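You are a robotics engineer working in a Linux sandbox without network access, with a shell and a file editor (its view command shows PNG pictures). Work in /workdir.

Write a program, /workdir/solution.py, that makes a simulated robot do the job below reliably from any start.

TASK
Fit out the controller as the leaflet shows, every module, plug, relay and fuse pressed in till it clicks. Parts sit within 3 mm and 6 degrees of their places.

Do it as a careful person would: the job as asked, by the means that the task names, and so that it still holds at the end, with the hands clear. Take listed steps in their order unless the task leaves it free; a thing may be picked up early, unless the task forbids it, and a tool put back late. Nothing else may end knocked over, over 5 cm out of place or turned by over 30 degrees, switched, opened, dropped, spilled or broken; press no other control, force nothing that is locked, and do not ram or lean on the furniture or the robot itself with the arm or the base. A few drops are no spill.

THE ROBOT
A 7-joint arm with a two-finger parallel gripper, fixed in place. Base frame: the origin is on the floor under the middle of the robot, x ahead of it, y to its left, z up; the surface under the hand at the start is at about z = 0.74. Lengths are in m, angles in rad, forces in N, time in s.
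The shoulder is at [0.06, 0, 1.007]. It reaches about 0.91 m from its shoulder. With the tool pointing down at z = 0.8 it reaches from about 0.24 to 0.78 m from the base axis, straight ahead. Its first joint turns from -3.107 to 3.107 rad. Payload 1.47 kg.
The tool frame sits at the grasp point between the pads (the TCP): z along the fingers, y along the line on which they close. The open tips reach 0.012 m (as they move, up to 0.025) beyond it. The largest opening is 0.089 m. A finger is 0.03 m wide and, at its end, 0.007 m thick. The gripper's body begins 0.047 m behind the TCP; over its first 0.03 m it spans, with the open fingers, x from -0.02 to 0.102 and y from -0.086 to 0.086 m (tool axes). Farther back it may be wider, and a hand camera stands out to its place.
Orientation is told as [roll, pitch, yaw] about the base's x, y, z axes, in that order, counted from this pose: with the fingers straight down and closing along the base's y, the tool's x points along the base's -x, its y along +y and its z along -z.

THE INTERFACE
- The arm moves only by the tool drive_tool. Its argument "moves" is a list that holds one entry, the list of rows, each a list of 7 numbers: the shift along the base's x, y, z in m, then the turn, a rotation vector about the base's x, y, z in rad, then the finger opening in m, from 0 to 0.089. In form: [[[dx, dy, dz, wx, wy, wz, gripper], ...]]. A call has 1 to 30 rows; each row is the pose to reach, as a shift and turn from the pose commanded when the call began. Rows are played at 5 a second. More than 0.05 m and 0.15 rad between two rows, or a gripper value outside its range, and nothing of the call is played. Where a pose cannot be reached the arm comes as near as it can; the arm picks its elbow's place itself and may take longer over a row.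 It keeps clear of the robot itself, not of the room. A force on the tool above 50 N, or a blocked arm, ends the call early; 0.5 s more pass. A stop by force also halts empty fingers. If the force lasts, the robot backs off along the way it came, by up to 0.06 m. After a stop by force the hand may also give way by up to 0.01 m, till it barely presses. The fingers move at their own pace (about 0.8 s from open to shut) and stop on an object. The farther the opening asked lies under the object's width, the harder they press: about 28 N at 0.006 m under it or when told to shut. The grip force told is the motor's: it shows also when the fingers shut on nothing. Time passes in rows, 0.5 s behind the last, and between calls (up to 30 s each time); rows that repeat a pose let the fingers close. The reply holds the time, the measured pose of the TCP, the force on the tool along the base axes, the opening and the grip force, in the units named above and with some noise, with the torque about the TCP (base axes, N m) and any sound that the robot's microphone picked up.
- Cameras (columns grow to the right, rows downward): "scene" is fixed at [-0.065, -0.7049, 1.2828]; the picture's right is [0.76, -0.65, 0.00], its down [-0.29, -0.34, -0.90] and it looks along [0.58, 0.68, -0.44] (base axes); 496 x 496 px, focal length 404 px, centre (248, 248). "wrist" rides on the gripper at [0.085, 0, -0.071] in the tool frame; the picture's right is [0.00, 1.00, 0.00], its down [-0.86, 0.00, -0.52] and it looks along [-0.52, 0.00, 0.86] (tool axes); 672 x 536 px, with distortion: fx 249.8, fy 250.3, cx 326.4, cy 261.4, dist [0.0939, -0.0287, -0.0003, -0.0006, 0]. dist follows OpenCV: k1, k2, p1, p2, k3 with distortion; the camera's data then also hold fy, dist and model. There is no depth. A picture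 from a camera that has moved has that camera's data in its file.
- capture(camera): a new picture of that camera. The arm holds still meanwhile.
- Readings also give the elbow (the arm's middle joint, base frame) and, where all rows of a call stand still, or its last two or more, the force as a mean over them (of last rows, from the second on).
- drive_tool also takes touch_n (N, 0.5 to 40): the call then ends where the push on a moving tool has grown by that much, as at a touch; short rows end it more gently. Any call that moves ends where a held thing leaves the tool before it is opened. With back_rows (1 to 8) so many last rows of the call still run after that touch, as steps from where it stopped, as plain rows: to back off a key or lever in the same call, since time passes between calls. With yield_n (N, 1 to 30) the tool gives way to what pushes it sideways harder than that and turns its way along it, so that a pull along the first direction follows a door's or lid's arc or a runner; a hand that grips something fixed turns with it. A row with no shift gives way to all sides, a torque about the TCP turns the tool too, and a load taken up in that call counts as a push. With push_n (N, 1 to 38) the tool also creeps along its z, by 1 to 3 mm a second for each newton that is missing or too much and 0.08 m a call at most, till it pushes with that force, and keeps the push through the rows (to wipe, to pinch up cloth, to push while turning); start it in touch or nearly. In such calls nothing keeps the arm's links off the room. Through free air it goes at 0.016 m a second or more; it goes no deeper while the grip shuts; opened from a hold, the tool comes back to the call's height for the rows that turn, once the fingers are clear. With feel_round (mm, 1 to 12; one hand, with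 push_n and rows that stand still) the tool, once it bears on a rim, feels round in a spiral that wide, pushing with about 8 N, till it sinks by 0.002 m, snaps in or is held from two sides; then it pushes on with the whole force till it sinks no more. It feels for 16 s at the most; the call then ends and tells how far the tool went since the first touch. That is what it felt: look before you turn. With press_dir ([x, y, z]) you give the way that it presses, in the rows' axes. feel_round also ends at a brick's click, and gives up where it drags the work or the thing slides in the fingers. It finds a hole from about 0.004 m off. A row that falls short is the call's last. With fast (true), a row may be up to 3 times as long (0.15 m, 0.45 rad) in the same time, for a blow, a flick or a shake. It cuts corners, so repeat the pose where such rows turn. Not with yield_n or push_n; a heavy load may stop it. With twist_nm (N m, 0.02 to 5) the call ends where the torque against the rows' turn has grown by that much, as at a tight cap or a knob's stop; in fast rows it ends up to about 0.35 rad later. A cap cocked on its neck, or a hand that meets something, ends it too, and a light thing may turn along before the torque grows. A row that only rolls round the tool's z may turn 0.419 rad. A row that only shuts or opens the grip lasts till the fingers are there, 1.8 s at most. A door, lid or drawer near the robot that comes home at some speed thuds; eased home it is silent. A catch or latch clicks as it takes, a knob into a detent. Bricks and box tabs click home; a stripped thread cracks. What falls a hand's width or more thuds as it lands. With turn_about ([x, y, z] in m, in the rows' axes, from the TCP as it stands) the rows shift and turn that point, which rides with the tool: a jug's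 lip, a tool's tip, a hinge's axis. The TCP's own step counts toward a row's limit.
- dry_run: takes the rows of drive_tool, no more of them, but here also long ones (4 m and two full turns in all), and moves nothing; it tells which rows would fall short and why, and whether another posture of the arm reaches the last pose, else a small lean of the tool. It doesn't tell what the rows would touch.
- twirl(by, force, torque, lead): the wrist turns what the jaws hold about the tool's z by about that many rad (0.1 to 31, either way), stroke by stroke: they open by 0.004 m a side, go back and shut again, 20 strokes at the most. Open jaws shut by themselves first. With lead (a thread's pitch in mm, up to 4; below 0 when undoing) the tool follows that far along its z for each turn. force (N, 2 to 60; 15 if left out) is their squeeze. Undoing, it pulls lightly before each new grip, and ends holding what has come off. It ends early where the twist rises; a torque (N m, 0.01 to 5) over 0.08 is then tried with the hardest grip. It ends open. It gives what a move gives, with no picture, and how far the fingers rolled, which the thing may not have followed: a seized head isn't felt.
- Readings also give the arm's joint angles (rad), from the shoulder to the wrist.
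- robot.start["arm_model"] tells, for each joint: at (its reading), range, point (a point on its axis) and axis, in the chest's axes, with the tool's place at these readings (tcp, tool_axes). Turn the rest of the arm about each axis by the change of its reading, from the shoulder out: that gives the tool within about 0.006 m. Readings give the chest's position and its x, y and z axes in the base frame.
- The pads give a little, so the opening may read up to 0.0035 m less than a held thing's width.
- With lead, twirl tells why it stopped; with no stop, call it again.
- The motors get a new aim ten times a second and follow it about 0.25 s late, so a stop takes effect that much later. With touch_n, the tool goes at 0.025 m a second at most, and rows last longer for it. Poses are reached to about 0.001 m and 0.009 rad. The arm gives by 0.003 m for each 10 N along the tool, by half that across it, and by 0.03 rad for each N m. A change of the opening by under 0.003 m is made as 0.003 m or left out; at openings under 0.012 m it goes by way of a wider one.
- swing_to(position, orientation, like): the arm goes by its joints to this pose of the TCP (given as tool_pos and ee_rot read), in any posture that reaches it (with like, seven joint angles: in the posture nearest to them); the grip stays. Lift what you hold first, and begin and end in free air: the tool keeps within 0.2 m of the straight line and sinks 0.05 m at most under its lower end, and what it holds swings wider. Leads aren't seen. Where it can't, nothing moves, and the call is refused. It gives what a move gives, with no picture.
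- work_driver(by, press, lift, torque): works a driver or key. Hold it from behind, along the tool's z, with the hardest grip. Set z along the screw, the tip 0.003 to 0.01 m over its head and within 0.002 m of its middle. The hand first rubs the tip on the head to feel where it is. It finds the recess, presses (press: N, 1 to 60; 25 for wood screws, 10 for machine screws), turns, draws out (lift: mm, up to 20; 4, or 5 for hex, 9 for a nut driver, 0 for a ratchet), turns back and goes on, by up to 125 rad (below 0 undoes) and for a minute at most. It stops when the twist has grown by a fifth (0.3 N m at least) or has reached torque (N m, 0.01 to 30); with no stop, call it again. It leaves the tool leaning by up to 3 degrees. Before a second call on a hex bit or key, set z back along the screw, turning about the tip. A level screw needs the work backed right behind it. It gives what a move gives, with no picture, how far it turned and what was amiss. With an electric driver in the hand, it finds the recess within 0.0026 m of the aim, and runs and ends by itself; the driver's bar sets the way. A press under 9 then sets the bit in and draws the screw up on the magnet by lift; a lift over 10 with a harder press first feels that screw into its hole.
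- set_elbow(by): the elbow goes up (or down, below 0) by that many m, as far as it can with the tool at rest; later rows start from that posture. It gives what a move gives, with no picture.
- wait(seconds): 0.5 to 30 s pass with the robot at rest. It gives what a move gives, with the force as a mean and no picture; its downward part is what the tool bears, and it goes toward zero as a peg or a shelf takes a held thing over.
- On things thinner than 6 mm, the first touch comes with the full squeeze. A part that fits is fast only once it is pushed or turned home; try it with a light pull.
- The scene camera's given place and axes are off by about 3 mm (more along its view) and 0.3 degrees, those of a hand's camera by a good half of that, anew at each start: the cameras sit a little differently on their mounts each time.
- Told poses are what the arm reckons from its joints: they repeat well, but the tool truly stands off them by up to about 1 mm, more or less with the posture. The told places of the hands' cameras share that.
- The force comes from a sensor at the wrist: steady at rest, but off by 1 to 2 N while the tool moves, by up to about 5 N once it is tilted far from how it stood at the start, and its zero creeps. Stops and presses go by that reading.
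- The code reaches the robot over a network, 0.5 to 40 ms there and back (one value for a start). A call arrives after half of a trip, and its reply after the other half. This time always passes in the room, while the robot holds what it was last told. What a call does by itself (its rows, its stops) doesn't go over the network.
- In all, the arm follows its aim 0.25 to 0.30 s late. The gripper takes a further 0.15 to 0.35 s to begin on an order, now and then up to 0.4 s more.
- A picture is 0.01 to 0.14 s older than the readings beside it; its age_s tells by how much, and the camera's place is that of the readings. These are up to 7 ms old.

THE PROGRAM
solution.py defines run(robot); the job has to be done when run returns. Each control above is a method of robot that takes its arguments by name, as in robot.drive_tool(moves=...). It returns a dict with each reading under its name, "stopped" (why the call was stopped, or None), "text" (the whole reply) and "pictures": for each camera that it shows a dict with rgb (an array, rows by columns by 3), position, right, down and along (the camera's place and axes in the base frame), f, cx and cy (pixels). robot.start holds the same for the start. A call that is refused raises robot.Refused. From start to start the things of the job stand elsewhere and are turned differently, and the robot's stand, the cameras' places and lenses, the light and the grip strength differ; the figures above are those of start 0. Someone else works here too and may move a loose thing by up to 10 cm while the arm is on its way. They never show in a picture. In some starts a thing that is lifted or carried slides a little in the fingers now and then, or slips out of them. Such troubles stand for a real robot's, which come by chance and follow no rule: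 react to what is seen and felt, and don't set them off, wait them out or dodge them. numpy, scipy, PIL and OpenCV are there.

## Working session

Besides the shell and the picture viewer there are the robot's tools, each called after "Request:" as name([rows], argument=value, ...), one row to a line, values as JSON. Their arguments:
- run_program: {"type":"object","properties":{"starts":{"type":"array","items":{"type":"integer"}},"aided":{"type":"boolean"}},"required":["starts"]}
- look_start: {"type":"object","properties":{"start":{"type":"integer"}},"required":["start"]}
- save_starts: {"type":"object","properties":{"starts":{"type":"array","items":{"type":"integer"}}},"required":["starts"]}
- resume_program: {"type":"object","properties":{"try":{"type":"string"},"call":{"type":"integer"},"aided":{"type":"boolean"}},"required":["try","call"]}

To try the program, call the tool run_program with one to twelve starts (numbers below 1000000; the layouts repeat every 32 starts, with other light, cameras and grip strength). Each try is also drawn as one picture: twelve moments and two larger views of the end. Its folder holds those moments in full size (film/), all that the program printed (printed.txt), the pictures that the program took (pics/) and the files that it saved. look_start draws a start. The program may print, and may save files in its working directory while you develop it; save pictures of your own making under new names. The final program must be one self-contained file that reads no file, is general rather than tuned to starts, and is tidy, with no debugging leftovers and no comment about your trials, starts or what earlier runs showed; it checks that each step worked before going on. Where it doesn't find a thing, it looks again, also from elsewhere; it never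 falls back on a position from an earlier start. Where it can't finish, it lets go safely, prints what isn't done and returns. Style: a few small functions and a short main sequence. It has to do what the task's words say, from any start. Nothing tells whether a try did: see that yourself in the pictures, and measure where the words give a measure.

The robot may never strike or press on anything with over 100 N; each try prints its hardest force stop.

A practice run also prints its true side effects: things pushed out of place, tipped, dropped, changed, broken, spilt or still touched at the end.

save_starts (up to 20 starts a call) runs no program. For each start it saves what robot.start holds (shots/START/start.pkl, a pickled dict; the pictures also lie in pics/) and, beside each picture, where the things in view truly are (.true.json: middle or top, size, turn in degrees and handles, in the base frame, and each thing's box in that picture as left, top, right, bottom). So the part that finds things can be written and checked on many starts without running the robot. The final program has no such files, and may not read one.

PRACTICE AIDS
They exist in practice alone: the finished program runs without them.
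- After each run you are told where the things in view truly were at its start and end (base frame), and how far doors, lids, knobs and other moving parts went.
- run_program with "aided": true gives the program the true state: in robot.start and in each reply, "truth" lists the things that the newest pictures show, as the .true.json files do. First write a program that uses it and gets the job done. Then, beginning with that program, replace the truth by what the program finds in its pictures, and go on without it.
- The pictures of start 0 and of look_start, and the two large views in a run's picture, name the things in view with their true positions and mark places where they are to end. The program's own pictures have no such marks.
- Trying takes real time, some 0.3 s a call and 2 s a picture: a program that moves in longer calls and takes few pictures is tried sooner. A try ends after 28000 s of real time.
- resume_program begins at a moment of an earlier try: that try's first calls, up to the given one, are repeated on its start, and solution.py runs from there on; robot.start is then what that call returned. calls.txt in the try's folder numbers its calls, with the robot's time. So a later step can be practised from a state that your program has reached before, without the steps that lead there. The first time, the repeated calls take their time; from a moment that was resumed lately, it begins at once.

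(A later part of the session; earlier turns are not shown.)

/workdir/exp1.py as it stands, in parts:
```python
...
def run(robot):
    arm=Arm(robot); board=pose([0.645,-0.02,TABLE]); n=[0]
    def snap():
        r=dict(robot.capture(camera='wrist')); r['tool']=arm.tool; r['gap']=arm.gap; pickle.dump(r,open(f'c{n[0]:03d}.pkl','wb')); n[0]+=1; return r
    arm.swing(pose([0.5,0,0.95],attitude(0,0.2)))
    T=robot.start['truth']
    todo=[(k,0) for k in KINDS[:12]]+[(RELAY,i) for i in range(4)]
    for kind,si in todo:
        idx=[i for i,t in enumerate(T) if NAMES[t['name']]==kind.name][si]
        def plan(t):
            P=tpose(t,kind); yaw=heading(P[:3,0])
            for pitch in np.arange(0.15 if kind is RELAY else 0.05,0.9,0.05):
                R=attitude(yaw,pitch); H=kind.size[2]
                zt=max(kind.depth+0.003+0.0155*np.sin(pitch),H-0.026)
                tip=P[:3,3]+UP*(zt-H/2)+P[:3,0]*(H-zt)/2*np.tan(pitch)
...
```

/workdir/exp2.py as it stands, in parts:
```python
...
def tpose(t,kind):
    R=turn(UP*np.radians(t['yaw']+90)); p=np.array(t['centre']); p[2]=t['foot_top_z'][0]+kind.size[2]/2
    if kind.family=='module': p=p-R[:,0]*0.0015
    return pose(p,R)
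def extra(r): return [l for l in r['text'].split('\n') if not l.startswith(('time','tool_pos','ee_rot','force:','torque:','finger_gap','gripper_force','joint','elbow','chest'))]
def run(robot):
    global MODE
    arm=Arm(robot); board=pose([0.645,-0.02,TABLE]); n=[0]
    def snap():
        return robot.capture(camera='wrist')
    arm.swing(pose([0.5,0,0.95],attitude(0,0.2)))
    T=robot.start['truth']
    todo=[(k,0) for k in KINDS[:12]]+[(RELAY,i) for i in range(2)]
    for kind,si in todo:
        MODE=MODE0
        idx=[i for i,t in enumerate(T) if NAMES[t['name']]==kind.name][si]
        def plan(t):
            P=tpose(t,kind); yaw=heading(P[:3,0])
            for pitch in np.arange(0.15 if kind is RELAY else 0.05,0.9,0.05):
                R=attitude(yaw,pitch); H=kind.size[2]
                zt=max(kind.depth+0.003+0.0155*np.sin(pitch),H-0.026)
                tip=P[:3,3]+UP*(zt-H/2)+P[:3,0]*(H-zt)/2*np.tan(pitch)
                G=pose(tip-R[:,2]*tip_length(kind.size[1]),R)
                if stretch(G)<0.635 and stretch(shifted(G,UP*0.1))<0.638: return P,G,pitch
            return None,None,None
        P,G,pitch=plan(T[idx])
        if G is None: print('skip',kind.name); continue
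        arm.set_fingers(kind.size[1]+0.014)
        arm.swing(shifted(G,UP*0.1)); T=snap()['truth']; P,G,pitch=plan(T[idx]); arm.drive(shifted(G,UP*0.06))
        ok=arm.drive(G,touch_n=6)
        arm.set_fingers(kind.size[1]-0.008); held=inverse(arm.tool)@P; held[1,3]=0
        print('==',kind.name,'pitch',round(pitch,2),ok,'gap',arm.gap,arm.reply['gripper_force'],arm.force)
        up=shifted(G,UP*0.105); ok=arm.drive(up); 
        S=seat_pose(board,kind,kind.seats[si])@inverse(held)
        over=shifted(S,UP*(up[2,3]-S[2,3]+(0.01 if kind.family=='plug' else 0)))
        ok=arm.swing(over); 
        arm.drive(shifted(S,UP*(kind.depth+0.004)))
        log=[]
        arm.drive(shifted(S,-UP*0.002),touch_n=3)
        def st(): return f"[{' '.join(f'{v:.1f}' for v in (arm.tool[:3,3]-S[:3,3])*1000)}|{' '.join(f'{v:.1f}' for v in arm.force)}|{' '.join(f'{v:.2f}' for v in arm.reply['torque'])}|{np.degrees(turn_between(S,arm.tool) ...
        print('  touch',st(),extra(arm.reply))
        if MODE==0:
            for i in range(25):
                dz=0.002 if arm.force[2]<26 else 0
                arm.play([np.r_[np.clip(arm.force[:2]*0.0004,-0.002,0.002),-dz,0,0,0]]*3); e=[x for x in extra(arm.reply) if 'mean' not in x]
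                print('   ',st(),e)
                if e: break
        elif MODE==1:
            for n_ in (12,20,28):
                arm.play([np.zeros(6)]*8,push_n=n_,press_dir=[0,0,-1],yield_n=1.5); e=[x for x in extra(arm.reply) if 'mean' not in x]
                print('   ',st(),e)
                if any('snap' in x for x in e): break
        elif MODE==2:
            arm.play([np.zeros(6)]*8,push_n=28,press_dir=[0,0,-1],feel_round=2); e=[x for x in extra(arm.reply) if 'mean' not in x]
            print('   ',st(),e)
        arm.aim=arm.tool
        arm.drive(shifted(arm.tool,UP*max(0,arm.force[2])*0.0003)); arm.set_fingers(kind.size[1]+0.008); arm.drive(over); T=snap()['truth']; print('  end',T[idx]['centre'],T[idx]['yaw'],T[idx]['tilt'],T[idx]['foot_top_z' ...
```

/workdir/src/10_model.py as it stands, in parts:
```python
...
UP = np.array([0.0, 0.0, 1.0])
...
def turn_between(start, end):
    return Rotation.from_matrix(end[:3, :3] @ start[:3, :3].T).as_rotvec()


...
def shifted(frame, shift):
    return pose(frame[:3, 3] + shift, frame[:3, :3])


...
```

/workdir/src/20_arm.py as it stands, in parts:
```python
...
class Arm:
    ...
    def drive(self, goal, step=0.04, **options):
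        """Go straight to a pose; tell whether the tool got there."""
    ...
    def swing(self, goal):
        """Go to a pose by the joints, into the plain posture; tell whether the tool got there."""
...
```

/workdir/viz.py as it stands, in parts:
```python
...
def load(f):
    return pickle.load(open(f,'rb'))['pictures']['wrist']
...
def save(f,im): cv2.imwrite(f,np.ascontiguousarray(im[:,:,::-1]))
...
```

Request:
run_program(starts=[1], aided=true)

```text
start 1: the program ran to its end; ended at 419 s after 315 calls; force stops 0; side effects: none; picture: runs/010_start1/film.png
truly, at the start (base frame, m): grey power module middle [0.786, 0.333, 0.771], turned -66.0 degrees; orange supply plug middle [0.516, -0.227, 0.753], turned -77.0 degrees; black processor module middle [0.727, -0.252, 0.771], turned -115.0 degrees; purple memory key middle [0.473, 0.427, 0.753], turned -109.0 degrees; blue input module middle [0.659, 0.352, 0.771], turned -80.0 degrees; blue terminal plug middle [0.565, 0.309, 0.753], turned -84.0 degrees; red output module middle [0.788, -0.349, 0.771], turned -75.0 degrees; red terminal plug middle [0.463, -0.27, 0.753], turned -102.0 degrees; yellow analogue module middle [0.678, -0.379, 0.771], turned -107.0 degrees; yellow terminal plug middle [0.589, -0.335, 0.753], turned -114.0 degrees; green bus module middle [0.66, 0.215, 0.771], turned -76.0 degrees; green terminal plug middle [0.574, 0.232, 0.753], turned -59.0 degrees; plug-in relay middle [0.413, 0.32, 0.758], turned -84.0 degrees; plug-in relay middle [0.394, -0.168, 0.758], turned -114.0 degrees; plug-in relay middle [0.405, 0.258, 0.758], turned -86.0 degrees; plug-in relay middle [0.366, -0.239, 0.758], turned -54.0 degrees
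truly, at the end (base frame, m): grey power module middle [0.646, 0.116, 0.787], turned -90.0 degrees; orange supply plug middle [0.628, 0.116, 0.825], turned -90.0 degrees; black processor module middle [0.646, 0.048, 0.787], turned -90.0 degrees; purple memory key middle [0.628, 0.048, 0.825], turned -90.0 degrees; blue input module middle [0.646, -0.01, 0.788], turned -90.0 degrees; blue terminal plug middle [0.628, -0.009, 0.825], turned -90.0 degrees; red output module middle [0.646, -0.062, 0.788], turned -90.0 degrees; red terminal plug middle [0.628, -0.062, 0.825], turned -90.0 degrees; yellow analogue module middle [0.646, -0.114, 0.788], turned -90.0 degrees; yellow terminal plug middle [0.628, -0.114, 0.825], turned -90.0 degrees; green bus module middle [0.646, -0.166, 0.788], turned -90.0 degrees; green terminal plug middle [0.628, -0.166, 0.825], turned -90.0 degrees; plug-in relay middle [0.539, 0.132, 0.776], turned -90.0 degrees; plug-in relay middle [0.539, 0.086, 0.777], turned -90.0 degrees; plug-in relay middle [0.405, 0.258, 0.758], turned -86.0 degrees; plug-in relay middle [0.366, -0.239, 0.758], turned -54.0 degrees
ap']
  end [0.628, -0.114, 0.825] -90.0 0 [0.812, 0.838]
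== green plug pitch 0.05 True gap 0.0161 18.5 [0.1 0.3 0.3]
  touch [-0.1 0.1 7.5|-1.1 0.6 1.7|-0.04 0.07 -0.01|0.1] ["stopped in row 1: the force on the tool changed by as much as was asked; the commanded pose now lies on the row's line, as far along as the tool got"]
    [-0.0 0.1 7.4|-1.9 0.8 3.5|-0.04 0.06 0.00|0.1] []
    [-0.4 0.4 6.7|-1.9 0.3 5.9|-0.04 0.05 0.00|-0.1] []
    [-0.7 0.3 6.0|-2.0 0.5 7.5|-0.06 0.07 0.01|-0.1] []
    [-1.6 0.4 4.8|-1.0 0.4 8.7|-0.03 0.05 -0.01|-0.3] []
    [-1.6 0.4 4.3|-2.2 -0.1 11.0|-0.03 0.07 -0.01|-0.3] []
    [-1.8 0.1 3.6|-2.1 0.8 12.3|-0.03 0.05 0.00|-0.5] []
    [-1.6 0.2 3.4|-2.2 0.6 14.4|-0.04 0.03 -0.01|-0.6] []
    [-1.8 0.2 0.1|1.1 -0.5 11.3|-0.04 0.08 0.01|-0.6] ['heard: snap']
  end [0.628, -0.166, 0.825] -90.0 1 [0.812, 0.838]
== relay pitch 0.15 True gap 0.022 27.1 [0.2 0.2 0.2]
  touch [-1.2 0.3 8.1|-1.0 -0.1 0.6|-0.06 0.10 -0.02|0.2] ["stopped in row 1: the force on the tool changed by as much as was asked; the commanded pose now lies on the row's line, as far along as the tool got"]
    [-1.0 0.4 8.0|-3.4 -1.5 4.2|-0.09 0.17 -0.03|0.2] []
    [-1.4 0.2 6.5|-0.5 -0.2 4.1|-0.08 0.09 -0.03|-0.1] []
    [-1.5 0.2 6.1|-1.2 -0.5 5.4|-0.07 0.05 -0.02|-0.2] []
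    [-1.5 0.2 5.8|-3.3 -1.0 9.3|-0.09 0.09 -0.02|-0.2] []
    [-1.7 0.2 5.5|-1.8 -0.9 10.2|-0.10 0.07 -0.02|-0.4] []
    [-1.8 0.2 4.3|-1.4 -0.3 11.4|-0.06 0.07 -0.02|-0.5] []
    [-1.6 -0.2 3.8|-3.0 -0.6 14.4|-0.08 0.07 -0.03|-0.6] []
    [-1.8 -0.2 3.3|-1.3 -0.7 15.8|-0.07 0.04 -0.02|-0.8] []
    [-2.0 0.2 -0.2|1.4 0.9 13.0|-0.11 0.14 0.01|-0.7] ['heard: snap']
  end [0.539, 0.132, 0.776] -90.0 0 [0.758, 0.795]
== relay pitch 0.15 True gap 0.022 27.2 [0.2 0.2 0.5]
  touch [-0.9 -0.1 12.3|-0.9 0.2 0.7|-0.03 0.10 -0.03|0.1] ["stopped in row 1: the force on the tool changed by as much as was asked; the commanded pose now lies on the row's line, as far along as the tool got"]
    [-0.8 -0.1 11.4|-0.7 0.2 2.4|-0.03 0.08 -0.02|0.1] []
    [-1.0 -0.1 10.3|-2.0 0.1 5.0|-0.04 0.08 -0.02|0.1] []
    [-1.1 -0.1 10.1|-2.6 -0.9 7.7|-0.09 0.07 -0.03|-0.2] []
    [-1.0 0.1 9.8|-3.1 -0.4 10.3|-0.06 0.11 -0.02|-0.3] []
    [-1.3 0.0 8.7|-2.0 -0.2 11.5|-0.04 0.04 -0.02|-0.5] []
    [-1.4 -0.1 8.0|-1.8 0.4 13.7|0.01 0.05 -0.01|-0.7] []
    [-1.5 -0.1 7.7|-1.4 -0.3 15.4|-0.03 0.02 -0.03|-0.8] []
    [-1.3 0.1 4.6|0.8 0.0 13.0|-0.05 0.16 0.03|-0.6] ['heard: snap']
  end [0.539, 0.086, 0.777] -90.0 1 [0.758, 0.795]
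```

```bash
cd /workdir && sed 's/\["stopped in row.*//' runs/010_start1/printed.txt | head -100
```

```text
== power module pitch 0.4 True gap 0.048 27.4 [0.6 0.6 0.1]
  touch [0.0 0.1 8.5|0.0 1.1 -2.0|-0.04 0.08 -0.02|0.1] 
    [0.0 0.1 8.3|-1.0 0.3 1.3|-0.03 0.06 -0.02|-0.1] []
    [-0.3 0.1 7.7|-1.4 -0.6 3.6|-0.02 -0.01 0.02|-0.2] []
    [-0.8 0.3 7.0|-0.5 -0.4 5.0|-0.02 -0.04 0.03|-0.4] []
    [-0.9 0.2 6.9|-2.5 -0.1 7.6|-0.01 -0.04 0.02|-0.5] []
    [-1.2 0.2 6.6|-2.8 -0.7 9.9|-0.01 -0.07 0.04|-0.7] []
    [-1.5 0.2 6.2|-3.3 -0.1 12.3|-0.03 -0.11 0.00|-0.9] []
    [-1.8 -0.0 4.2|-0.1 -0.2 10.9|-0.09 0.01 0.03|-0.8] []
    [-1.9 -0.0 4.1|-0.7 0.6 13.1|-0.07 0.02 -0.01|-0.9] []
    [-2.0 -0.0 3.8|-0.4 -0.1 15.4|-0.10 0.03 0.00|-1.1] []
    [-1.8 0.2 0.2|1.2 0.2 13.7|-0.14 0.13 -0.03|-0.9] ['heard: snap']
  end [0.645, 0.116, 0.788] -90.0 0 [0.756, 0.82]
== processor module pitch 0.05 True gap 0.04 27.4 [0.3 0.  0.1]
  touch [0.4 0.3 8.2|-0.7 0.1 -0.1|-0.03 -0.01 0.02|0.0] 
    [0.4 0.3 8.2|-0.8 0.2 2.1|-0.04 0.03 0.01|0.0] []
    [-0.2 0.1 7.6|-0.1 0.3 3.5|-0.05 -0.06 -0.02|-0.3] []
    [-0.2 0.1 7.6|-5.1 -0.1 8.8|-0.04 0.00 0.02|-0.2] []
    [-0.8 0.1 6.9|-2.3 -0.6 9.3|-0.04 -0.07 0.03|-0.6] []
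    [-1.2 0.1 6.5|-1.7 0.0 10.4|0.01 -0.09 0.04|-0.7] []
    [-1.2 0.1 4.5|0.3 -0.4 10.7|-0.04 0.02 -0.01|-0.7] []
    [-1.0 0.1 4.3|-1.9 0.1 13.9|-0.06 0.13 0.00|-0.5] []
    [-1.1 0.2 3.9|-1.6 0.3 15.8|-0.05 0.08 0.00|-0.8] []
    [-1.3 0.1 0.6|0.8 0.2 12.5|-0.02 0.06 0.01|-0.7] ['heard: snap']
  end [0.645, 0.048, 0.788] -90.0 1 [0.756, 0.82]
== input module pitch 0.05 True gap 0.0279 27.9 [0.2 0.2 0.1]
  touch [0.7 0.4 8.5|-0.6 0.4 -0.1|-0.04 -0.03 0.00|0.0] 
    [0.7 0.4 8.5|-1.1 0.3 2.4|-0.03 -0.02 0.00|0.0] []
    [0.2 0.2 7.3|-2.7 0.2 5.8|-0.01 -0.05 0.03|-0.2] []
    [-0.2 0.2 6.9|-1.5 0.3 7.4|0.00 -0.07 0.02|-0.4] []
    [-0.7 0.3 6.6|-2.2 0.3 9.4|0.01 -0.10 0.01|-0.5] []
    [-0.9 0.3 6.4|-2.6 -0.2 11.8|-0.01 -0.08 0.04|-0.6] []
    [-0.9 0.3 4.5|0.3 0.1 11.3|-0.05 -0.02 -0.01|-0.7] []
    [-0.7 0.2 4.1|-1.6 0.6 13.9|-0.03 0.10 -0.01|-0.5] []
    [-1.0 0.5 1.6|0.7 0.1 12.0|-0.07 -0.02 -0.01|-0.7] []
    [-0.7 0.4 0.5|-0.3 -0.1 13.8|-0.03 0.07 -0.01|-0.6] ['heard: snap']
  end [0.646, -0.01, 0.788] -90.0 1 [0.756, 0.82]
== output module pitch 0.6 True gap 0.0279 27.9 [0.5 0.6 0.1]
  touch [0.0 0.5 8.5|-0.1 0.9 0.0|-0.10 0.05 -0.06|0.1] 
    [0.0 0.5 8.5|-0.2 0.9 2.2|-0.09 0.05 -0.07|0.1] []
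    [-0.2 0.6 8.3|-2.0 1.1 5.4|-0.13 0.02 -0.09|-0.1] []
    [-0.5 0.6 8.0|-2.3 0.8 7.6|-0.11 -0.04 -0.07|-0.4] []
    [-1.1 0.5 6.8|-2.9 0.7 9.6|-0.03 -0.05 -0.04|-0.5] []
    [-1.2 0.5 6.7|-2.7 0.2 12.0|-0.07 -0.02 -0.06|-0.7] []
    [-1.4 0.5 4.7|0.3 0.4 11.0|-0.14 0.01 -0.10|-0.7] []
    [-1.5 0.5 4.7|-0.9 0.5 13.9|-0.12 0.06 -0.07|-0.8] []
    [-1.4 0.5 4.3|-1.9 0.6 15.6|-0.11 0.07 -0.07|-0.8] []
    [-1.9 0.6 3.7|1.8 -0.3 13.7|-0.17 0.02 -0.08|-1.0] []
    [-1.4 0.4 0.5|-1.5 0.6 16.5|-0.06 0.28 -0.09|-0.6] ['heard: snap']
  end [0.646, -0.062, 0.788] -90.0 0 [0.756, 0.82]
== analogue module pitch 0.1 True gap 0.0279 27.4 [0.1 0.4 0.1]
  touch [0.3 0.3 8.0|-0.1 0.6 0.2|-0.06 0.03 0.00|0.1] 
    [0.3 0.3 8.0|-1.7 1.0 3.6|-0.06 0.08 -0.01|0.1] []
    [0.1 0.4 7.7|-2.4 0.7 5.9|-0.09 0.02 -0.02|-0.1] []
    [-0.1 0.3 7.5|-2.1 1.4 6.9|-0.08 -0.04 -0.04|-0.3] []
    [-0.6 0.3 7.1|-1.8 0.9 8.6|-0.08 -0.05 -0.04|-0.4] []
    [-1.0 0.4 6.7|-0.8 0.1 9.6|-0.07 -0.08 -0.04|-0.6] []
    [-1.1 0.4 6.6|-2.7 0.6 13.0|-0.07 -0.04 -0.03|-0.7] []
    [-1.0 0.5 4.3|-0.3 -0.2 12.1|-0.09 0.04 -0.01|-0.7] []
    [-1.0 0.5 4.2|-2.1 0.1 15.1|-0.09 0.10 -0.03|-0.6] []
    [-1.4 0.5 0.5|0.9 0.2 12.4|0.01 0.16 0.00|-0.6] ['heard: snap']
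  end [0.646, -0.114, 0.788] -90.0 1 [0.756, 0.82]
== bus module pitch 0.05 True gap 0.0279 27.8 [0.4 0.4 0.3]
  touch [0.3 0.3 7.6|-0.4 0.5 0.6|-0.02 0.01 0.01|-0.2] 
    [0.4 0.2 7.6|-1.6 0.8 3.7|0.02 0.10 0.01|-0.1] []
    [0.1 0.3 7.4|-2.0 0.3 5.7|0.05 0.01 0.03|-0.2] []
    [0.1 0.3 7.3|-2.7 0.6 7.2|0.04 0.02 0.04|-0.3] []
    [-0.6 0.5 6.7|-2.1 0.9 8.7|0.03 -0.04 0.04|-0.7] []
    [-1.0 0.6 6.3|-2.1 0.6 10.8|0.03 -0.09 0.04|-0.9] []
    [-1.1 0.6 6.2|-2.7 0.6 12.8|0.06 -0.08 0.05|-1.0] []
    [-1.3 0.6 4.1|-0.1 0.0 12.2|-0.04 0.04 0.02|-0.9] []
    [-1.4 0.6 4.1|-0.7 0.9 14.5|-0.02 0.06 0.00|-1.0] []
    [-1.3 0.6 3.6|-2.8 0.8 17.6|-0.02 0.15 0.02|-0.9] []
    [-1.6 0.8 0.5|1.5 0.2 14.3|-0.05 0.12 -0.01|-1.0] ['heard: snap']
  end [0.645, -0.166, 0.788] -90.0 1 [0.756, 0.82]
== supply plug pitch 0.05 True gap 0.0161 18.6 [0.1 0.3 0.1]
  touch [-0.6 -0.0 7.4|-0.2 0.4 1.2|-0.10 0.05 -0.01|0.1] 
    [-0.4 -0.1 7.2|-2.5 0.6 3.8|-0.07 0.10 -0.02|0.1] []
    [-0.5 -0.0 6.1|-1.7 1.0 4.4|-0.08 0.06 -0.01|-0.1] []
    [-0.7 -0.0 5.8|-1.5 0.0 6.9|-0.08 0.07 -0.01|-0.2] []
    [-1.0 0.4 5.3|-1.7 -0.5 9.0|-0.10 0.06 -0.01|-0.4] []
    [-1.1 0.1 4.1|0.0 0.1 9.3|-0.07 0.04 0.00|-0.5] []
    [-1.1 0.1 3.6|-0.9 -0.2 11.6|-0.07 0.08 -0.01|-0.6] []
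    [-0.9 0.2 -0.4|1.0 0.4 8.3|-0.08 0.06 -0.02|-0.5] ['heard: snap']
  end [0.628, 0.116, 0.825] -90.0 0 [0.812, 0.838]
== memory key pitch 0.05 True gap 0.0139 18.9 [0.2 0.4 0. ]
  touch [-0.8 0.2 6.6|-0.8 0.2 1.8|-0.04 0.09 0.00|-0.2] 
    [-0.7 0.4 5.8|-1.8 0.2 4.5|-0.06 0.10 0.00|-0.3] []
    [-0.8 0.4 5.6|-3.3 0.0 6.9|-0.06 0.11 0.00|-0.3] []
    [-1.3 0.3 5.0|-2.3 0.3 8.3|-0.08 0.07 0.00|-0.5] []
    [-1.4 0.3 4.7|-1.8 -0.5 9.9|-0.07 0.07 0.00|-0.7] []
    [-1.3 0.2 3.3|-1.3 0.1 10.8|-0.04 0.05 0.01|-0.8] []
    [-1.4 0.2 2.9|-1.1 -0.3 12.6|-0.07 0.00 0.01|-1.0] []
    [-1.2 0.2 -0.6|1.3 -0.3 9.5|-0.06 0.02 0.00|-0.9] ['heard: snap']
  end [0.628, 0.048, 0.825] -90.0 0 [0.812, 0.838]
== blue plug pitch 0.05 True gap 0.0161 19.1 [ 0.2  0.4 -0.1]
  touch [-0.3 1.0 6.0|-2.1 -0.9 1.9|-0.05 0.10 -0.01|0.1] 
    [-0.4 1.0 6.0|-3.3 -0.2 5.5|-0.04 0.08 -0.01|-0.1] []
    [-0.6 0.9 5.5|-1.5 0.1 6.9|-0.05 0.10 0.00|-0.3] []
    [-0.9 0.7 5.4|-2.6 0.2 8.7|-0.05 0.08 0.00|-0.4] []
```

```bash
cd /workdir && python - <<'E'
s=open('exp2.py').read()
s=s.replace("print('  touch',st(),extra(arm.reply))","")
s=s.replace("                print('   ',st(),e)\n                if e: break","                if e: break\n            if not e or abs(arm.tool[2,3]-S[2,3])>0.0015: print('   INS',kind.name,st(),e)")
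s=s.replace("print('==',kind.name,'pitch',round(pitch,2),ok,'gap',arm.gap,arm.reply['gripper_force'],arm.force)","""g0=arm.gap
        def chk(tag):
            e=[x for x in extra(arm.reply) if 'mean' not in x]; g=arm.gap; r=snap(); t=[t for t in r['truth'] if t['name']==T[idx]['name']]
            if not t: print(tag,kind.name,'not in view',g,e); return
            ex=(arm.tool@held)[:3,3]; t=min(t,key=lambda t:np.linalg.norm(np.array(t['centre'])-ex)); Q=tpose(t,kind); Q[2,3]=t['centre'][2]-(0.0035 if kind.family=='module' else 0)
            d=(Q[:3,3]-ex)*1000; dy=np.degrees(turn_between(arm.tool@held,Q)[2])
            if np.abs(d).max()>1.8 or t['tilt']>1 or e or abs(g-g0)>0.001:
                print(tag,kind.name,'d',d,'dyaw %.0f'%dy,'tilt',t['tilt'],'gap',g0,g,e,'t',arm.reply['time']); r=dict(r); r['tool']=arm.tool; pickle.dump(r,open(f'c{n[0]:03d}.pkl','wb')); n[0]+=1
            return np.abs(d).max()>25""")
s=s.replace("ok=arm.drive(up); ","ok=arm.drive(up)\n        if chk('LIFT'): continue")
s=s.replace("ok=arm.swing(over); ","ok=arm.swing(over)\n        if chk('CARRY'): continue")
s=s.replace("print('  end',T[idx]['centre'],T[idx]['yaw'],T[idx]['tilt'],T[idx]['foot_top_z'])","")
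s=s.replace("T=snap()['truth']; P,G,pitch=plan(T[idx]); arm.drive(shifted(G,UP*0.06))","""T0=T; T=upd(T,snap()['truth']); P,G,pitch=plan(T[idx])
        if G is None: print('skip',kind.name); continue
        arm.drive(shifted(G,UP*0.06))""")
s=s.replace("arm.drive(over); T=snap()['truth']; ","arm.drive(over)")
s=s.replace("def run(robot):","""def upd(T,N):
    if len(N)!=len(T): print('truth len',len(N)); return T
    for a,b in zip(T,N):
        d=np.linalg.norm(np.array(a['centre'])-b['centre'])
        if d>0.003 and not (0.5<b['centre'][0]<0.7 and -0.2<b['centre'][1]<0.16): print('MOVED',a['name'],a['centre'],a['yaw'],b['centre'],b['yaw'],b['tilt'])
    return N
def run(robot):""")
s=s.replace("for i in range(2)]","for i in range(4)]")
open('exp3.py','w').write(s)
E
(cat src/10_model.py src/20_arm.py exp3.py; echo "MODE0=0") > solution.py; python -m py_compile solution.py
```

```text
(no output)
```

Request:
run_program(starts=[0,2,3,6,7,9], aided=true)

```text
start 0: the program ran to its end; ended at 444 s after 360 calls; force stops 0; side effects: none; picture: runs/011_start0/film.png
truly, at the start (base frame, m): grey power module middle [0.785, 0.338, 0.771], turned -91.0 degrees; orange supply plug middle [0.478, -0.186, 0.753], turned -91.0 degrees; black processor module middle [0.699, -0.285, 0.771], turned -90.0 degrees; purple memory key middle [0.706, 0.266, 0.753], turned -99.0 degrees; blue input module middle [0.672, 0.306, 0.771], turned -92.0 degrees; blue terminal plug middle [0.696, 0.222, 0.753], turned -125.0 degrees; red output module middle [0.798, -0.362, 0.771], turned -91.0 degrees; red terminal plug middle [0.507, -0.367, 0.753], turned -101.0 degrees; yellow analogue module middle [0.686, -0.377, 0.771], turned -116.0 degrees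; yellow terminal plug middle [0.601, -0.318, 0.753], turned -91.0 degrees; green bus module middle [0.794, 0.173, 0.771], turned -78.0 degrees; green terminal plug middle [0.636, 0.207, 0.753], turned -81.0 degrees; plug-in relay middle [0.439, 0.342, 0.758], turned -84.0 degrees; plug-in relay middle [0.382, -0.245, 0.758], turned -47.0 degrees; plug-in relay middle [0.426, 0.237, 0.758], turned -98.0 degrees; plug-in relay middle [0.399, -0.338, 0.758], turned -70.0 degrees
truly, at the end (base frame, m): grey power module middle [0.646, 0.116, 0.787], turned -90.0 degrees; orange supply plug middle [0.628, 0.116, 0.825], turned -90.0 degrees; black processor module middle [0.645, 0.048, 0.788], turned -90.0 degrees; purple memory key middle [0.75, 0.329, 0.753], turned -95.0 degrees; blue input module middle [0.646, -0.01, 0.788], turned -90.0 degrees; blue terminal plug middle [0.628, -0.01, 0.825], turned -90.0 degrees; red output module middle [0.646, -0.062, 0.788], turned -90.0 degrees; red terminal plug middle [0.628, -0.062, 0.825], turned -90.0 degrees; yellow analogue module middle [0.646, -0.114, 0.788], turned -90.0 degrees; yellow terminal plug middle [0.628, -0.113, 0.825], turned -90.0 degrees; green terminal plug middle [0.628, -0.169, 0.769], turned -92.0 degrees; plug-in relay middle [0.539, 0.132, 0.776], turned -90.0 degrees; plug-in relay middle [0.539, 0.086, 0.777], turned -90.0 degrees; plug-in relay middle [0.539, 0.04, 0.777], turned -90.0 degrees; plug-in relay middle [0.539, -0.006, 0.776], turned -90.0 degrees; plug-in relay middle [0.485, 0.212, 0.758], turned -76.0 degrees
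MOVED green bus module [0.794, 0.173, 0.771] -78.0 [0.801, 0.261, 0.771] -95.0 0
LIFT bus module d [  0.65   0.14 -65.  ] dyaw 0 tilt 0 gap 0.0204 0.0204 [] t 164.7
LIFT memory key d [  44.14   63.22 -105.6 ] dyaw 4 tilt 0 gap 0.0064 0.0064 [] t 200.4
MOVED purple memory key [0.706, 0.266, 0.753] -99.0 [0.75, 0.329, 0.753] -95.0 0
   INS green plug [2.4 -0.8 -43.9|-0.9 0.3 11.4|0.44 0.06 0.05|-0.3] []

start 2: the program ran to its end; ended at 474 s after 380 calls; force stops 0; side effects: none; picture: runs/011_start2/film.png
truly, at the start (base frame, m): grey power module middle [0.688, 0.385, 0.771], turned -113.0 degrees; orange supply plug middle [0.617, -0.238, 0.753], turned -81.0 degrees; black processor module middle [0.772, -0.241, 0.771], turned -69.0 degrees; purple memory key middle [0.471, 0.426, 0.753], turned -77.0 degrees; blue input module middle [0.681, 0.293, 0.771], turned -98.0 degrees; blue terminal plug middle [0.461, 0.186, 0.753], turned -114.0 degrees; red output module middle [0.647, -0.429, 0.771], turned -88.0 degrees; red terminal plug middle [0.441, -0.258, 0.753], turned -89.0 degrees; yellow analogue module middle [0.672, -0.355, 0.771], turned -79.0 degrees; yellow terminal plug middle [0.595, -0.373, 0.753], turned -89.0 degrees; green bus module middle [0.656, 0.229, 0.771], turned -107.0 degrees; green terminal plug middle [0.546, 0.209, 0.753], turned -104.0 degrees; plug-in relay middle [0.425, 0.392, 0.758], turned -105.0 degrees; plug-in relay middle [0.417, -0.203, 0.758], turned -57.0 degrees; plug-in relay middle [0.369, 0.174, 0.758], turned -71.0 degrees; plug-in relay middle [0.399, -0.329, 0.758], turned -70.0 degrees
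truly, at the end (base frame, m): grey power module middle [0.736, 0.349, 0.771], turned -112.0 degrees; orange supply plug middle [0.628, 0.114, 0.769], turned -89.0 degrees; black processor module middle [0.646, 0.048, 0.787], turned -90.0 degrees; purple memory key middle [0.628, 0.048, 0.825], turned -90.0 degrees; blue input module middle [0.646, -0.01, 0.788], turned -90.0 degrees; blue terminal plug middle [0.628, -0.01, 0.825], turned -90.0 degrees; red output module middle [0.646, -0.062, 0.788], turned -90.0 degrees; red terminal plug middle [0.628, -0.061, 0.825], turned -90.0 degrees; yellow analogue module middle [0.646, -0.114, 0.787], turned -90.0 degrees; yellow terminal plug middle [0.628, -0.114, 0.825], turned -90.0 degrees; green bus module middle [0.646, -0.166, 0.788], turned -90.0 degrees; green terminal plug middle [0.628, -0.167, 0.825], turned -90.0 degrees; plug-in relay middle [0.539, 0.132, 0.776], turned -90.0 degrees; plug-in relay middle [0.539, 0.086, 0.777], turned -90.0 degrees; plug-in relay middle [0.539, 0.04, 0.777], turned -90.0 degrees; plug-in relay middle [0.539, -0.006, 0.776], turned -90.0 degrees
LIFT power module d [  47.75  -36.12 -106.6 ] dyaw 1 tilt 0 gap 0.0399 0.0399 [] t 14.6
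MOVED grey power module [0.688, 0.385, 0.771] -113.0 [0.736, 0.349, 0.771] -112.0 0
   INS supply plug [-0.4 -2.9 -51.4|0.1 -0.1 0.3|-0.01 0.02 0.01|0.1] []

start 3: the program ran to its end; ended at 463 s after 374 calls; force stops 0; side effects: none; picture: runs/011_start3/film.png
truly, at the start (base frame, m): grey power module middle [0.793, 0.364, 0.771], turned -70.0 degrees; orange supply plug middle [0.474, -0.224, 0.753], turned -87.0 degrees; black processor module middle [0.679, -0.231, 0.771], turned -90.0 degrees; purple memory key middle [0.524, 0.431, 0.753], turned -99.0 degrees; blue input module middle [0.671, 0.362, 0.771], turned -61.0 degrees; blue terminal plug middle [0.458, 0.287, 0.753], turned -96.0 degrees; red output module middle [0.789, -0.426, 0.771], turned -126.0 degrees; red terminal plug middle [0.669, -0.329, 0.753], turned -89.0 degrees; yellow analogue module middle [0.751, -0.336, 0.771], turned -55.0 degrees; yellow terminal plug middle [0.492, -0.272, 0.753], turned -91.0 degrees; green bus module middle [0.695, 0.229, 0.771], turned -112.0 degrees; green terminal plug middle [0.591, 0.22, 0.753], turned -112.0 degrees; plug-in relay middle [0.412, 0.339, 0.758], turned -123.0 degrees; plug-in relay middle [0.465, -0.179, 0.758], turned -58.0 degrees; plug-in relay middle [0.418, 0.239, 0.758], turned -114.0 degrees; plug-in relay middle [0.475, -0.33, 0.758], turned -112.0 degrees
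truly, at the end (base frame, m): grey power module middle [0.837, 0.352, 0.771], turned -47.0 degrees; orange supply plug middle [0.631, 0.116, 0.769], turned -90.0 degrees; black processor module middle [0.646, 0.048, 0.788], turned -90.0 degrees; purple memory key middle [0.628, 0.049, 0.825], turned -90.0 degrees; blue input module middle [0.705, 0.351, 0.754], turned -66.0 degrees; blue terminal plug middle [0.631, -0.01, 0.769], turned -90.0 degrees; red output module middle [0.801, -0.569, 0.754], turned 104.0 degrees; red terminal plug middle [0.63, -0.063, 0.769], turned -90.0 degrees; yellow analogue module middle [0.646, -0.114, 0.788], turned -90.0 degrees; yellow terminal plug middle [0.628, -0.114, 0.825], turned -90.0 degrees; green bus module middle [0.646, -0.166, 0.788], turned -90.0 degrees; green terminal plug middle [0.628, -0.166, 0.825], turned -90.0 degrees; plug-in relay middle [0.539, 0.132, 0.776], turned -90.0 degrees; plug-in relay middle [0.539, 0.086, 0.776], turned -90.0 degrees; plug-in relay middle [0.539, 0.04, 0.776], turned -90.0 degrees; plug-in relay middle [0.539, -0.006, 0.776], turned -90.0 degrees
LIFT power module d [  43.56  -12.24 -107.31] dyaw 23 tilt 0 gap 0.0479 0.0403 ['stopped in row 4: the held thing left the tool; the commanded pose is now the measured one'] t 14.9
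MOVED grey power module [0.793, 0.364, 0.771] -70.0 [0.836, 0.352, 0.771] -47.0 0
MOVED red output module [0.789, -0.426, 0.771] -126.0 [0.801, -0.569, 0.754] 104.0 90
MOVED yellow analogue module [0.751, -0.336, 0.771] -55.0 [0.721, -0.423, 0.771] -149.0 0
CARRY input module d [  10.34  205.29 -127.8 ] dyaw -92 tilt 89 gap 0.0281 0.0195 ['stopped: the held thing left the tool; the commanded pose is now the measured one'] t 54.5
skip output module
MOVED blue input module [0.671, 0.362, 0.771] -61.0 [0.705, 0.351, 0.754] -66.0 90
MOVED green bus module [0.695, 0.229, 0.771] -112.0 [0.693, 0.218, 0.771] -126.0 0
   INS supply plug [1.7 -0.2 -52.7|0.2 0.0 -0.1|0.00 0.03 -0.02|0.1] []
LIFT blue plug d [ 0.61  0.08 -3.1 ] dyaw -0 tilt 0 gap 0.0158 0.0158 [] t 204.9
CARRY blue plug d [ 0.91 -0.11 -3.3 ] dyaw 0 tilt 0 gap 0.0158 0.0158 [] t 207.4
   INS blue plug [2.3 -0.1 -46.9|-1.1 -0.6 8.0|0.43 0.02 0.06|-0.3] []
   INS red plug [1.8 -1.1 -52.0|0.2 -0.1 0.1|0.03 0.02 -0.01|-0.1] []

start 6: the program ran to its end; ended at 510 s after 413 calls; force stops 0; side effects: none; picture: runs/011_start6/film.png
truly, at the start (base frame, m): grey power module middle [0.812, 0.338, 0.771], turned -46.0 degrees; orange supply plug middle [0.463, -0.27, 0.753], turned -84.0 degrees; black processor module middle [0.675, -0.254, 0.771], turned -121.0 degrees; purple memory key middle [0.544, 0.452, 0.753], turned -116.0 degrees; blue input module middle [0.678, 0.319, 0.771], turned -102.0 degrees; blue terminal plug middle [0.505, 0.303, 0.753], turned -113.0 degrees; red output module middle [0.663, -0.48, 0.771], turned -92.0 degrees; red terminal plug middle [0.448, -0.341, 0.753], turned -125.0 degrees; yellow analogue module middle [0.711, -0.386, 0.771], turned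 -102.0 degrees; yellow terminal plug middle [0.653, -0.324, 0.753], turned -113.0 degrees; green bus module middle [0.67, 0.208, 0.771], turned -66.0 degrees; green terminal plug middle [0.526, 0.213, 0.753], turned -72.0 degrees; plug-in relay middle [0.408, 0.381, 0.758], turned -69.0 degrees; plug-in relay middle [0.465, -0.157, 0.758], turned -106.0 degrees; plug-in relay middle [0.4, 0.191, 0.758], turned -91.0 degrees; plug-in relay middle [0.626, -0.374, 0.758], turned -90.0 degrees
truly, at the end (base frame, m): grey power module middle [0.646, 0.116, 0.787], turned -90.0 degrees; orange supply plug middle [0.628, 0.116, 0.825], turned -90.0 degrees; black processor module middle [0.646, 0.048, 0.787], turned -90.0 degrees; purple memory key middle [0.627, 0.049, 0.828], turned -90.0 degrees; blue input module middle [0.645, -0.01, 0.787], turned -90.0 degrees; blue terminal plug middle [0.629, -0.009, 0.828], turned -90.0 degrees; red output module middle [0.646, -0.062, 0.788], turned -90.0 degrees; red terminal plug middle [0.628, -0.063, 0.825], turned -90.0 degrees; yellow analogue module middle [0.646, -0.114, 0.788], turned -90.0 degrees; yellow terminal plug middle [0.628, -0.113, 0.825], turned -90.0 degrees; green bus module middle [0.646, -0.166, 0.788], turned -90.0 degrees; green terminal plug middle [0.628, -0.166, 0.825], turned -90.0 degrees; plug-in relay middle [0.539, 0.132, 0.777], turned -90.0 degrees; plug-in relay middle [0.539, 0.086, 0.777], turned -90.0 degrees; plug-in relay middle [0.539, 0.04, 0.777], turned -90.0 degrees; plug-in relay middle [0.539, -0.006, 0.776], turned -90.0 degrees
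   INS memory key [-2.0 -0.6 -1.5|-0.7 -0.3 28.1|-0.02 0.06 -0.02|-1.8] []
CARRY blue plug d [1.91 1.   0.3 ] dyaw 0 tilt 0 gap 0.016 0.016 [] t 274.9
   INS blue plug [-1.0 -0.3 -2.8|-1.3 0.2 28.0|0.08 0.00 0.00|-1.7] []
CARRY green plug d [ 1.32  1.85 -2.8 ] dyaw -0 tilt 1 gap 0.016 0.016 [] t 377.1
   INS green plug [-2.3 -1.4 2.3|0.5 -0.2 9.2|0.10 -0.16 0.00|-1.0] ['heard: snap']

start 7: the program ran to its end; ended at 420 s after 344 calls; force stops 0; side effects: none; picture: runs/011_start7/film.png
truly, at the start (base frame, m): grey power module middle [0.767, 0.406, 0.771], turned -73.0 degrees; orange supply plug middle [0.617, -0.255, 0.753], turned -91.0 degrees; black processor module middle [0.695, -0.27, 0.771], turned -84.0 degrees; purple memory key middle [0.512, 0.408, 0.753], turned -90.0 degrees; blue input module middle [0.669, 0.306, 0.771], turned -117.0 degrees; blue terminal plug middle [0.546, 0.306, 0.753], turned -89.0 degrees; red output module middle [0.753, -0.425, 0.771], turned -73.0 degrees; red terminal plug middle [0.522, -0.26, 0.753], turned -109.0 degrees; yellow analogue module middle [0.717, -0.341, 0.771], turned -104.0 degrees; yellow terminal plug middle [0.462, -0.319, 0.753], turned -106.0 degrees; green bus module middle [0.694, 0.217, 0.771], turned -61.0 degrees; green terminal plug middle [0.527, 0.201, 0.753], turned -70.0 degrees; plug-in relay middle [0.459, 0.394, 0.758], turned -101.0 degrees; plug-in relay middle [0.467, -0.145, 0.758], turned -63.0 degrees; plug-in relay middle [0.451, 0.176, 0.758], turned -122.0 degrees; plug-in relay middle [0.468, -0.251, 0.758], turned -119.0 degrees
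truly, at the end (base frame, m): grey power module middle [0.771, 0.41, 0.771], turned -67.0 degrees; orange supply plug middle [0.625, 0.12, 0.769], turned -91.0 degrees; black processor module middle [0.646, 0.048, 0.788], turned -90.0 degrees; purple memory key middle [0.628, 0.048, 0.825], turned -90.0 degrees; blue input module middle [0.645, -0.01, 0.788], turned -90.0 degrees; blue terminal plug middle [0.55, 0.28, 0.748], turned 77.0 degrees; red output module middle [0.753, -0.425, 0.771], turned -73.0 degrees; red terminal plug middle [0.623, -0.06, 0.769], turned -89.0 degrees; yellow analogue module middle [0.646, -0.114, 0.788], turned -90.0 degrees; yellow terminal plug middle [0.628, -0.114, 0.825], turned -90.0 degrees; green bus module middle [0.646, -0.166, 0.788], turned -90.0 degrees; green terminal plug middle [0.628, -0.166, 0.825], turned -90.0 degrees; plug-in relay middle [0.539, 0.132, 0.776], turned -90.0 degrees; plug-in relay middle [0.539, 0.086, 0.777], turned -90.0 degrees; plug-in relay middle [0.539, 0.04, 0.777], turned -90.0 degrees; plug-in relay middle [0.468, -0.252, 0.758], turned -119.0 degrees
LIFT power module d [   4.17    3.94 -103.19] dyaw 6 tilt 0 gap 0.0479 0.0377 ['stopped in row 4: the held thing left the tool; the commanded pose is now the measured one'] t 14.6
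MOVED grey power module [0.767, 0.406, 0.771] -73.0 [0.771, 0.41, 0.771] -67.0 0
skip output module
   INS supply plug [-5.2 4.3 -50.6|-0.5 0.4 0.2|-0.05 -0.06 -0.01|0.1] []
LIFT blue plug d [   4.89  -25.76 -108.7 ] dyaw 166 tilt 90 gap 0.016 0.0065 ['stopped in row 4: the held thing left the tool; the commanded pose is now the measured one'] t 218.3
MOVED blue terminal plug [0.546, 0.306, 0.753] -89.0 [0.55, 0.28, 0.748] 77.0 90
   INS red plug [-7.5 2.3 -51.1|1.6 0.3 1.0|-0.04 -0.15 0.00|0.0] []
LIFT relay d [  -0.24   -1.22 -105.4 ] dyaw -0 tilt 0 gap 0.0221 0.0133 ['stopped in row 4: the held thing left the tool; the commanded pose is now the measured one'] t 419.6

start 9: the program ran to its end; ended at 495 s after 386 calls; force stops 1, the hardest at 50 N; side effects: none; picture: runs/011_start9/film.png
truly, at the start (base frame, m): grey power module middle [0.705, 0.402, 0.771], turned -114.0 degrees; orange supply plug middle [0.466, -0.188, 0.753], turned -112.0 degrees; black processor module middle [0.715, -0.254, 0.771], turned -84.0 degrees; purple memory key middle [0.486, 0.414, 0.753], turned -100.0 degrees; blue input module middle [0.711, 0.292, 0.771], turned -85.0 degrees; blue terminal plug middle [0.533, 0.292, 0.753], turned -74.0 degrees; red output module middle [0.782, -0.409, 0.771], turned -92.0 degrees; red terminal plug middle [0.452, -0.391, 0.753], turned -127.0 degrees; yellow analogue module middle [0.747, -0.336, 0.771], turned -88.0 degrees; yellow terminal plug middle [0.653, -0.306, 0.753], turned -86.0 degrees; green bus module middle [0.722, 0.194, 0.771], turned -77.0 degrees; green terminal plug middle [0.492, 0.218, 0.753], turned -121.0 degrees; plug-in relay middle [0.393, 0.264, 0.758], turned -105.0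 degrees; plug-in relay middle [0.478, -0.282, 0.758], turned -77.0 degrees; plug-in relay middle [0.639, 0.235, 0.758], turned -111.0 degrees; plug-in relay middle [0.374, -0.314, 0.758], turned -58.0 degrees
truly, at the end (base frame, m): grey power module middle [0.646, 0.116, 0.787], turned -90.0 degrees; orange supply plug middle [0.628, 0.116, 0.825], turned -90.0 degrees; black processor module middle [0.646, 0.048, 0.788], turned -90.0 degrees; purple memory key middle [0.628, 0.048, 0.825], turned -90.0 degrees; blue input module middle [0.645, -0.01, 0.787], turned -90.0 degrees; blue terminal plug middle [0.629, -0.01, 0.828], turned -90.0 degrees; red output module middle [0.646, -0.062, 0.788], turned -90.0 degrees; red terminal plug middle [0.628, -0.062, 0.825], turned -90.0 degrees; yellow analogue module middle [0.646, -0.114, 0.788], turned -90.0 degrees; yellow terminal plug middle [0.628, -0.114, 0.825], turned -90.0 degrees; green bus module middle [0.646, -0.166, 0.788], turned -90.0 degrees; green terminal plug middle [0.628, -0.166, 0.825], turned -90.0 degrees; plug-in relay middle [0.539, 0.132, 0.777], turned -90.0 degrees; plug-in relay middle [0.539, 0.086, 0.777], turned -90.0 degrees; plug-in relay middle [0.539, 0.04, 0.777], turned -90.0 degrees; plug-in relay middle [0.539, -0.006, 0.784], turned -90.0 degrees
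   INS blue plug [-0.8 0.7 0.3|-2.0 -0.1 29.4|0.01 -0.10 0.01|-2.1] []
   INS relay [-0.8 0.1 6.3|-0.1 0.2 1.6|0.09 0.05 0.00|0.1] ['stops so far: 1, the hardest at 50 N', 'stopped in row 3: the force on the tool passed its limit at 50 N (the readings are from after the stop); the commanded pose is now the measured one']
```

```bash
cd /workdir && cat ba.py | head -70; python - <<'E'
from viz import *
ims=[load(f'runs/008_start{s}/s{k}.pkl')['rgb'] for s,k in [(0,1),(3,2),(5,5),(12,6)]]
save('v/a.png',np.vstack([np.hstack(ims[:2]),np.hstack(ims[2:])]))
for k in range(8):
    c=load(f'runs/008_start0/s{k}.pkl'); print(k,np.round(c['position'],3),np.round(c['along'],2),np.round(c['right'],2))
E
```

```text
from viz import *
from scipy.optimize import least_squares
from scipy.spatial.transform import Rotation as Rot
from scipy import ndimage as ndi
import sys
np.set_printoptions(precision=2,suppress=True,linewidth=200)
views=[load(f'runs/006_start4/b{i}.pkl') for i in range(18)]
if len(sys.argv)>1: views+=[load(f'runs/005_start4/b{i}.pkl') for i in range(18)]
ys=np.array([0.116,0.046,-0.014,-0.068,-0.122,-0.176])+np.array([0,0,0,0.001,0.002,0.003])*0
def ontoz(c,uv,z):
    d=ray(c,uv); return c['position']+d*((z-c['position'][2])/d[:,2])[:,None]
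def blobs(c):
    im=c['rgb'].astype(float); g=(im[...,0]+im[...,1])/2-im[...,2]
    lum=im.mean(2); dark=ndi.grey_opening(lum,size=(7,7))
    top=g-ndi.grey_opening(g,size=(7,7))
    m=(top>22)&(dark<110)&(g>25)
    L,n=ndi.label(m); out=[]
    for i,sl in enumerate(ndi.find_objects(L)):
        k=L[sl]==i+1
        if k.sum()<5 or k.sum()>150: continue
        w=np.minimum(top[sl],45)*k; yy,xx=np.mgrid[sl]
        out.append([(xx*w).sum()/w.sum(),(yy*w).sum()/w.sum()])
    return np.array(out)
def adj(c,e):
    M=np.array([c['right'],c['down'],c['along']]).T
    N=M@Rot.from_rotvec(e[3:6]).as_matrix()
    return dict(c,position=c['position']+M@e[:3],right=N[:,0],down=N[:,1],along=N[:,2])
def model(t):
    ys=t[:14]; xs,xr,xf,zs,zr,zf,ps,pr,pf,yaw=t[14:24]; P=[]
    for k in range(14):
        x,z,p,n=(xs,zs,ps,13) if k<6 else (xr,zr,pr,4) if k<11 else (xf,zf,pf,4)
        for i in range(n): P.append([x+(i-(n-1)/2)*p+yaw*ys[k],ys[k],z])
    return np.array(P)
if __name__=='__main__':
    t=np.array([-(u-850)/4000-0.025 for u in [279,551,785,995,1205,1413,208,395,582,770,958,1152,1310,1468]]+[0.645,0.5385,0.5385,0.757,0.762,0.762,0.004,0.004,0.004,0]+[0]*6)
    B=[blobs(c) for c in views]
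    for it in range(6):
        obs=[]
        for c,b in zip(views,B):
            u=project(adj(c,t[24:]),model(t)); D=np.linalg.norm(u[:,None]-b[None],axis=2); j=D.argmin(1); ok=(D.min(1)<(3 if it<3 else 1.8))
            ok&=np.linalg.norm(model(t)-c['position'],axis=1)<0.22
            obs.append((np.where(ok)[0],b[j[ok]]))
        def res(t):
            P=model(t); return np.concatenate([(project(adj(c,t[24:]),P[i])-b).ravel() for c,(i,b) in zip(views,obs)]+[t[24:27]/0.003,t[27:]/0.005])
        r=least_squares(res,t,loss='soft_l1',f_scale=0.4,x_scale=1e-3); t=r.x
    print(len(r.fun),r.fun.std()); print('y',t[:14]*1000,'\n',np.diff(t[:14])*1000); print(t[14:24]*1000); print('cam',t[24:]*1000)
    P=model(t)
    for c,(i,b) in zip(views,obs):
        if len(i)<20: continue
        c=adj(c,t[24:]); r=least_squares(lambda d:(project(c,P[i]+d)-b).ravel(),np.zeros(3),loss='soft_l1',f_scale=0.4,x_scale=1e-3); print(len(i),r.x*1000,round(r.fun.std(),2),end=' | ')
    np.save('cam4.npy',t[24:])
0 [ 0.72  -0.222  1.019] [-0.2   0.03 -0.98] [-0.15 -0.99 -0.  ]
1 [ 0.68  -0.419  1.02 ] [-0.18  0.05 -0.98] [-0.27 -0.96 -0.  ]
2 [ 0.5   -0.42   1.019] [-0.18  0.06 -0.98] [-0.34 -0.94  0.  ]
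3 [ 0.48 -0.16  1.02] [-0.19  0.03 -0.98] [-0.16 -0.99  0.  ]
4 [0.479 0.139 1.02 ] [-0.19 -0.03 -0.98] [ 0.14 -0.99  0.  ]
5 [0.499 0.38  1.019] [-0.18 -0.06 -0.98] [ 0.32 -0.95  0.  ]
6 [0.68  0.379 1.019] [-0.19 -0.05 -0.98] [ 0.25 -0.97 -0.  ]
7 [0.72  0.199 1.02 ] [-0.19 -0.03 -0.98] [ 0.14 -0.99  0.  ]
```

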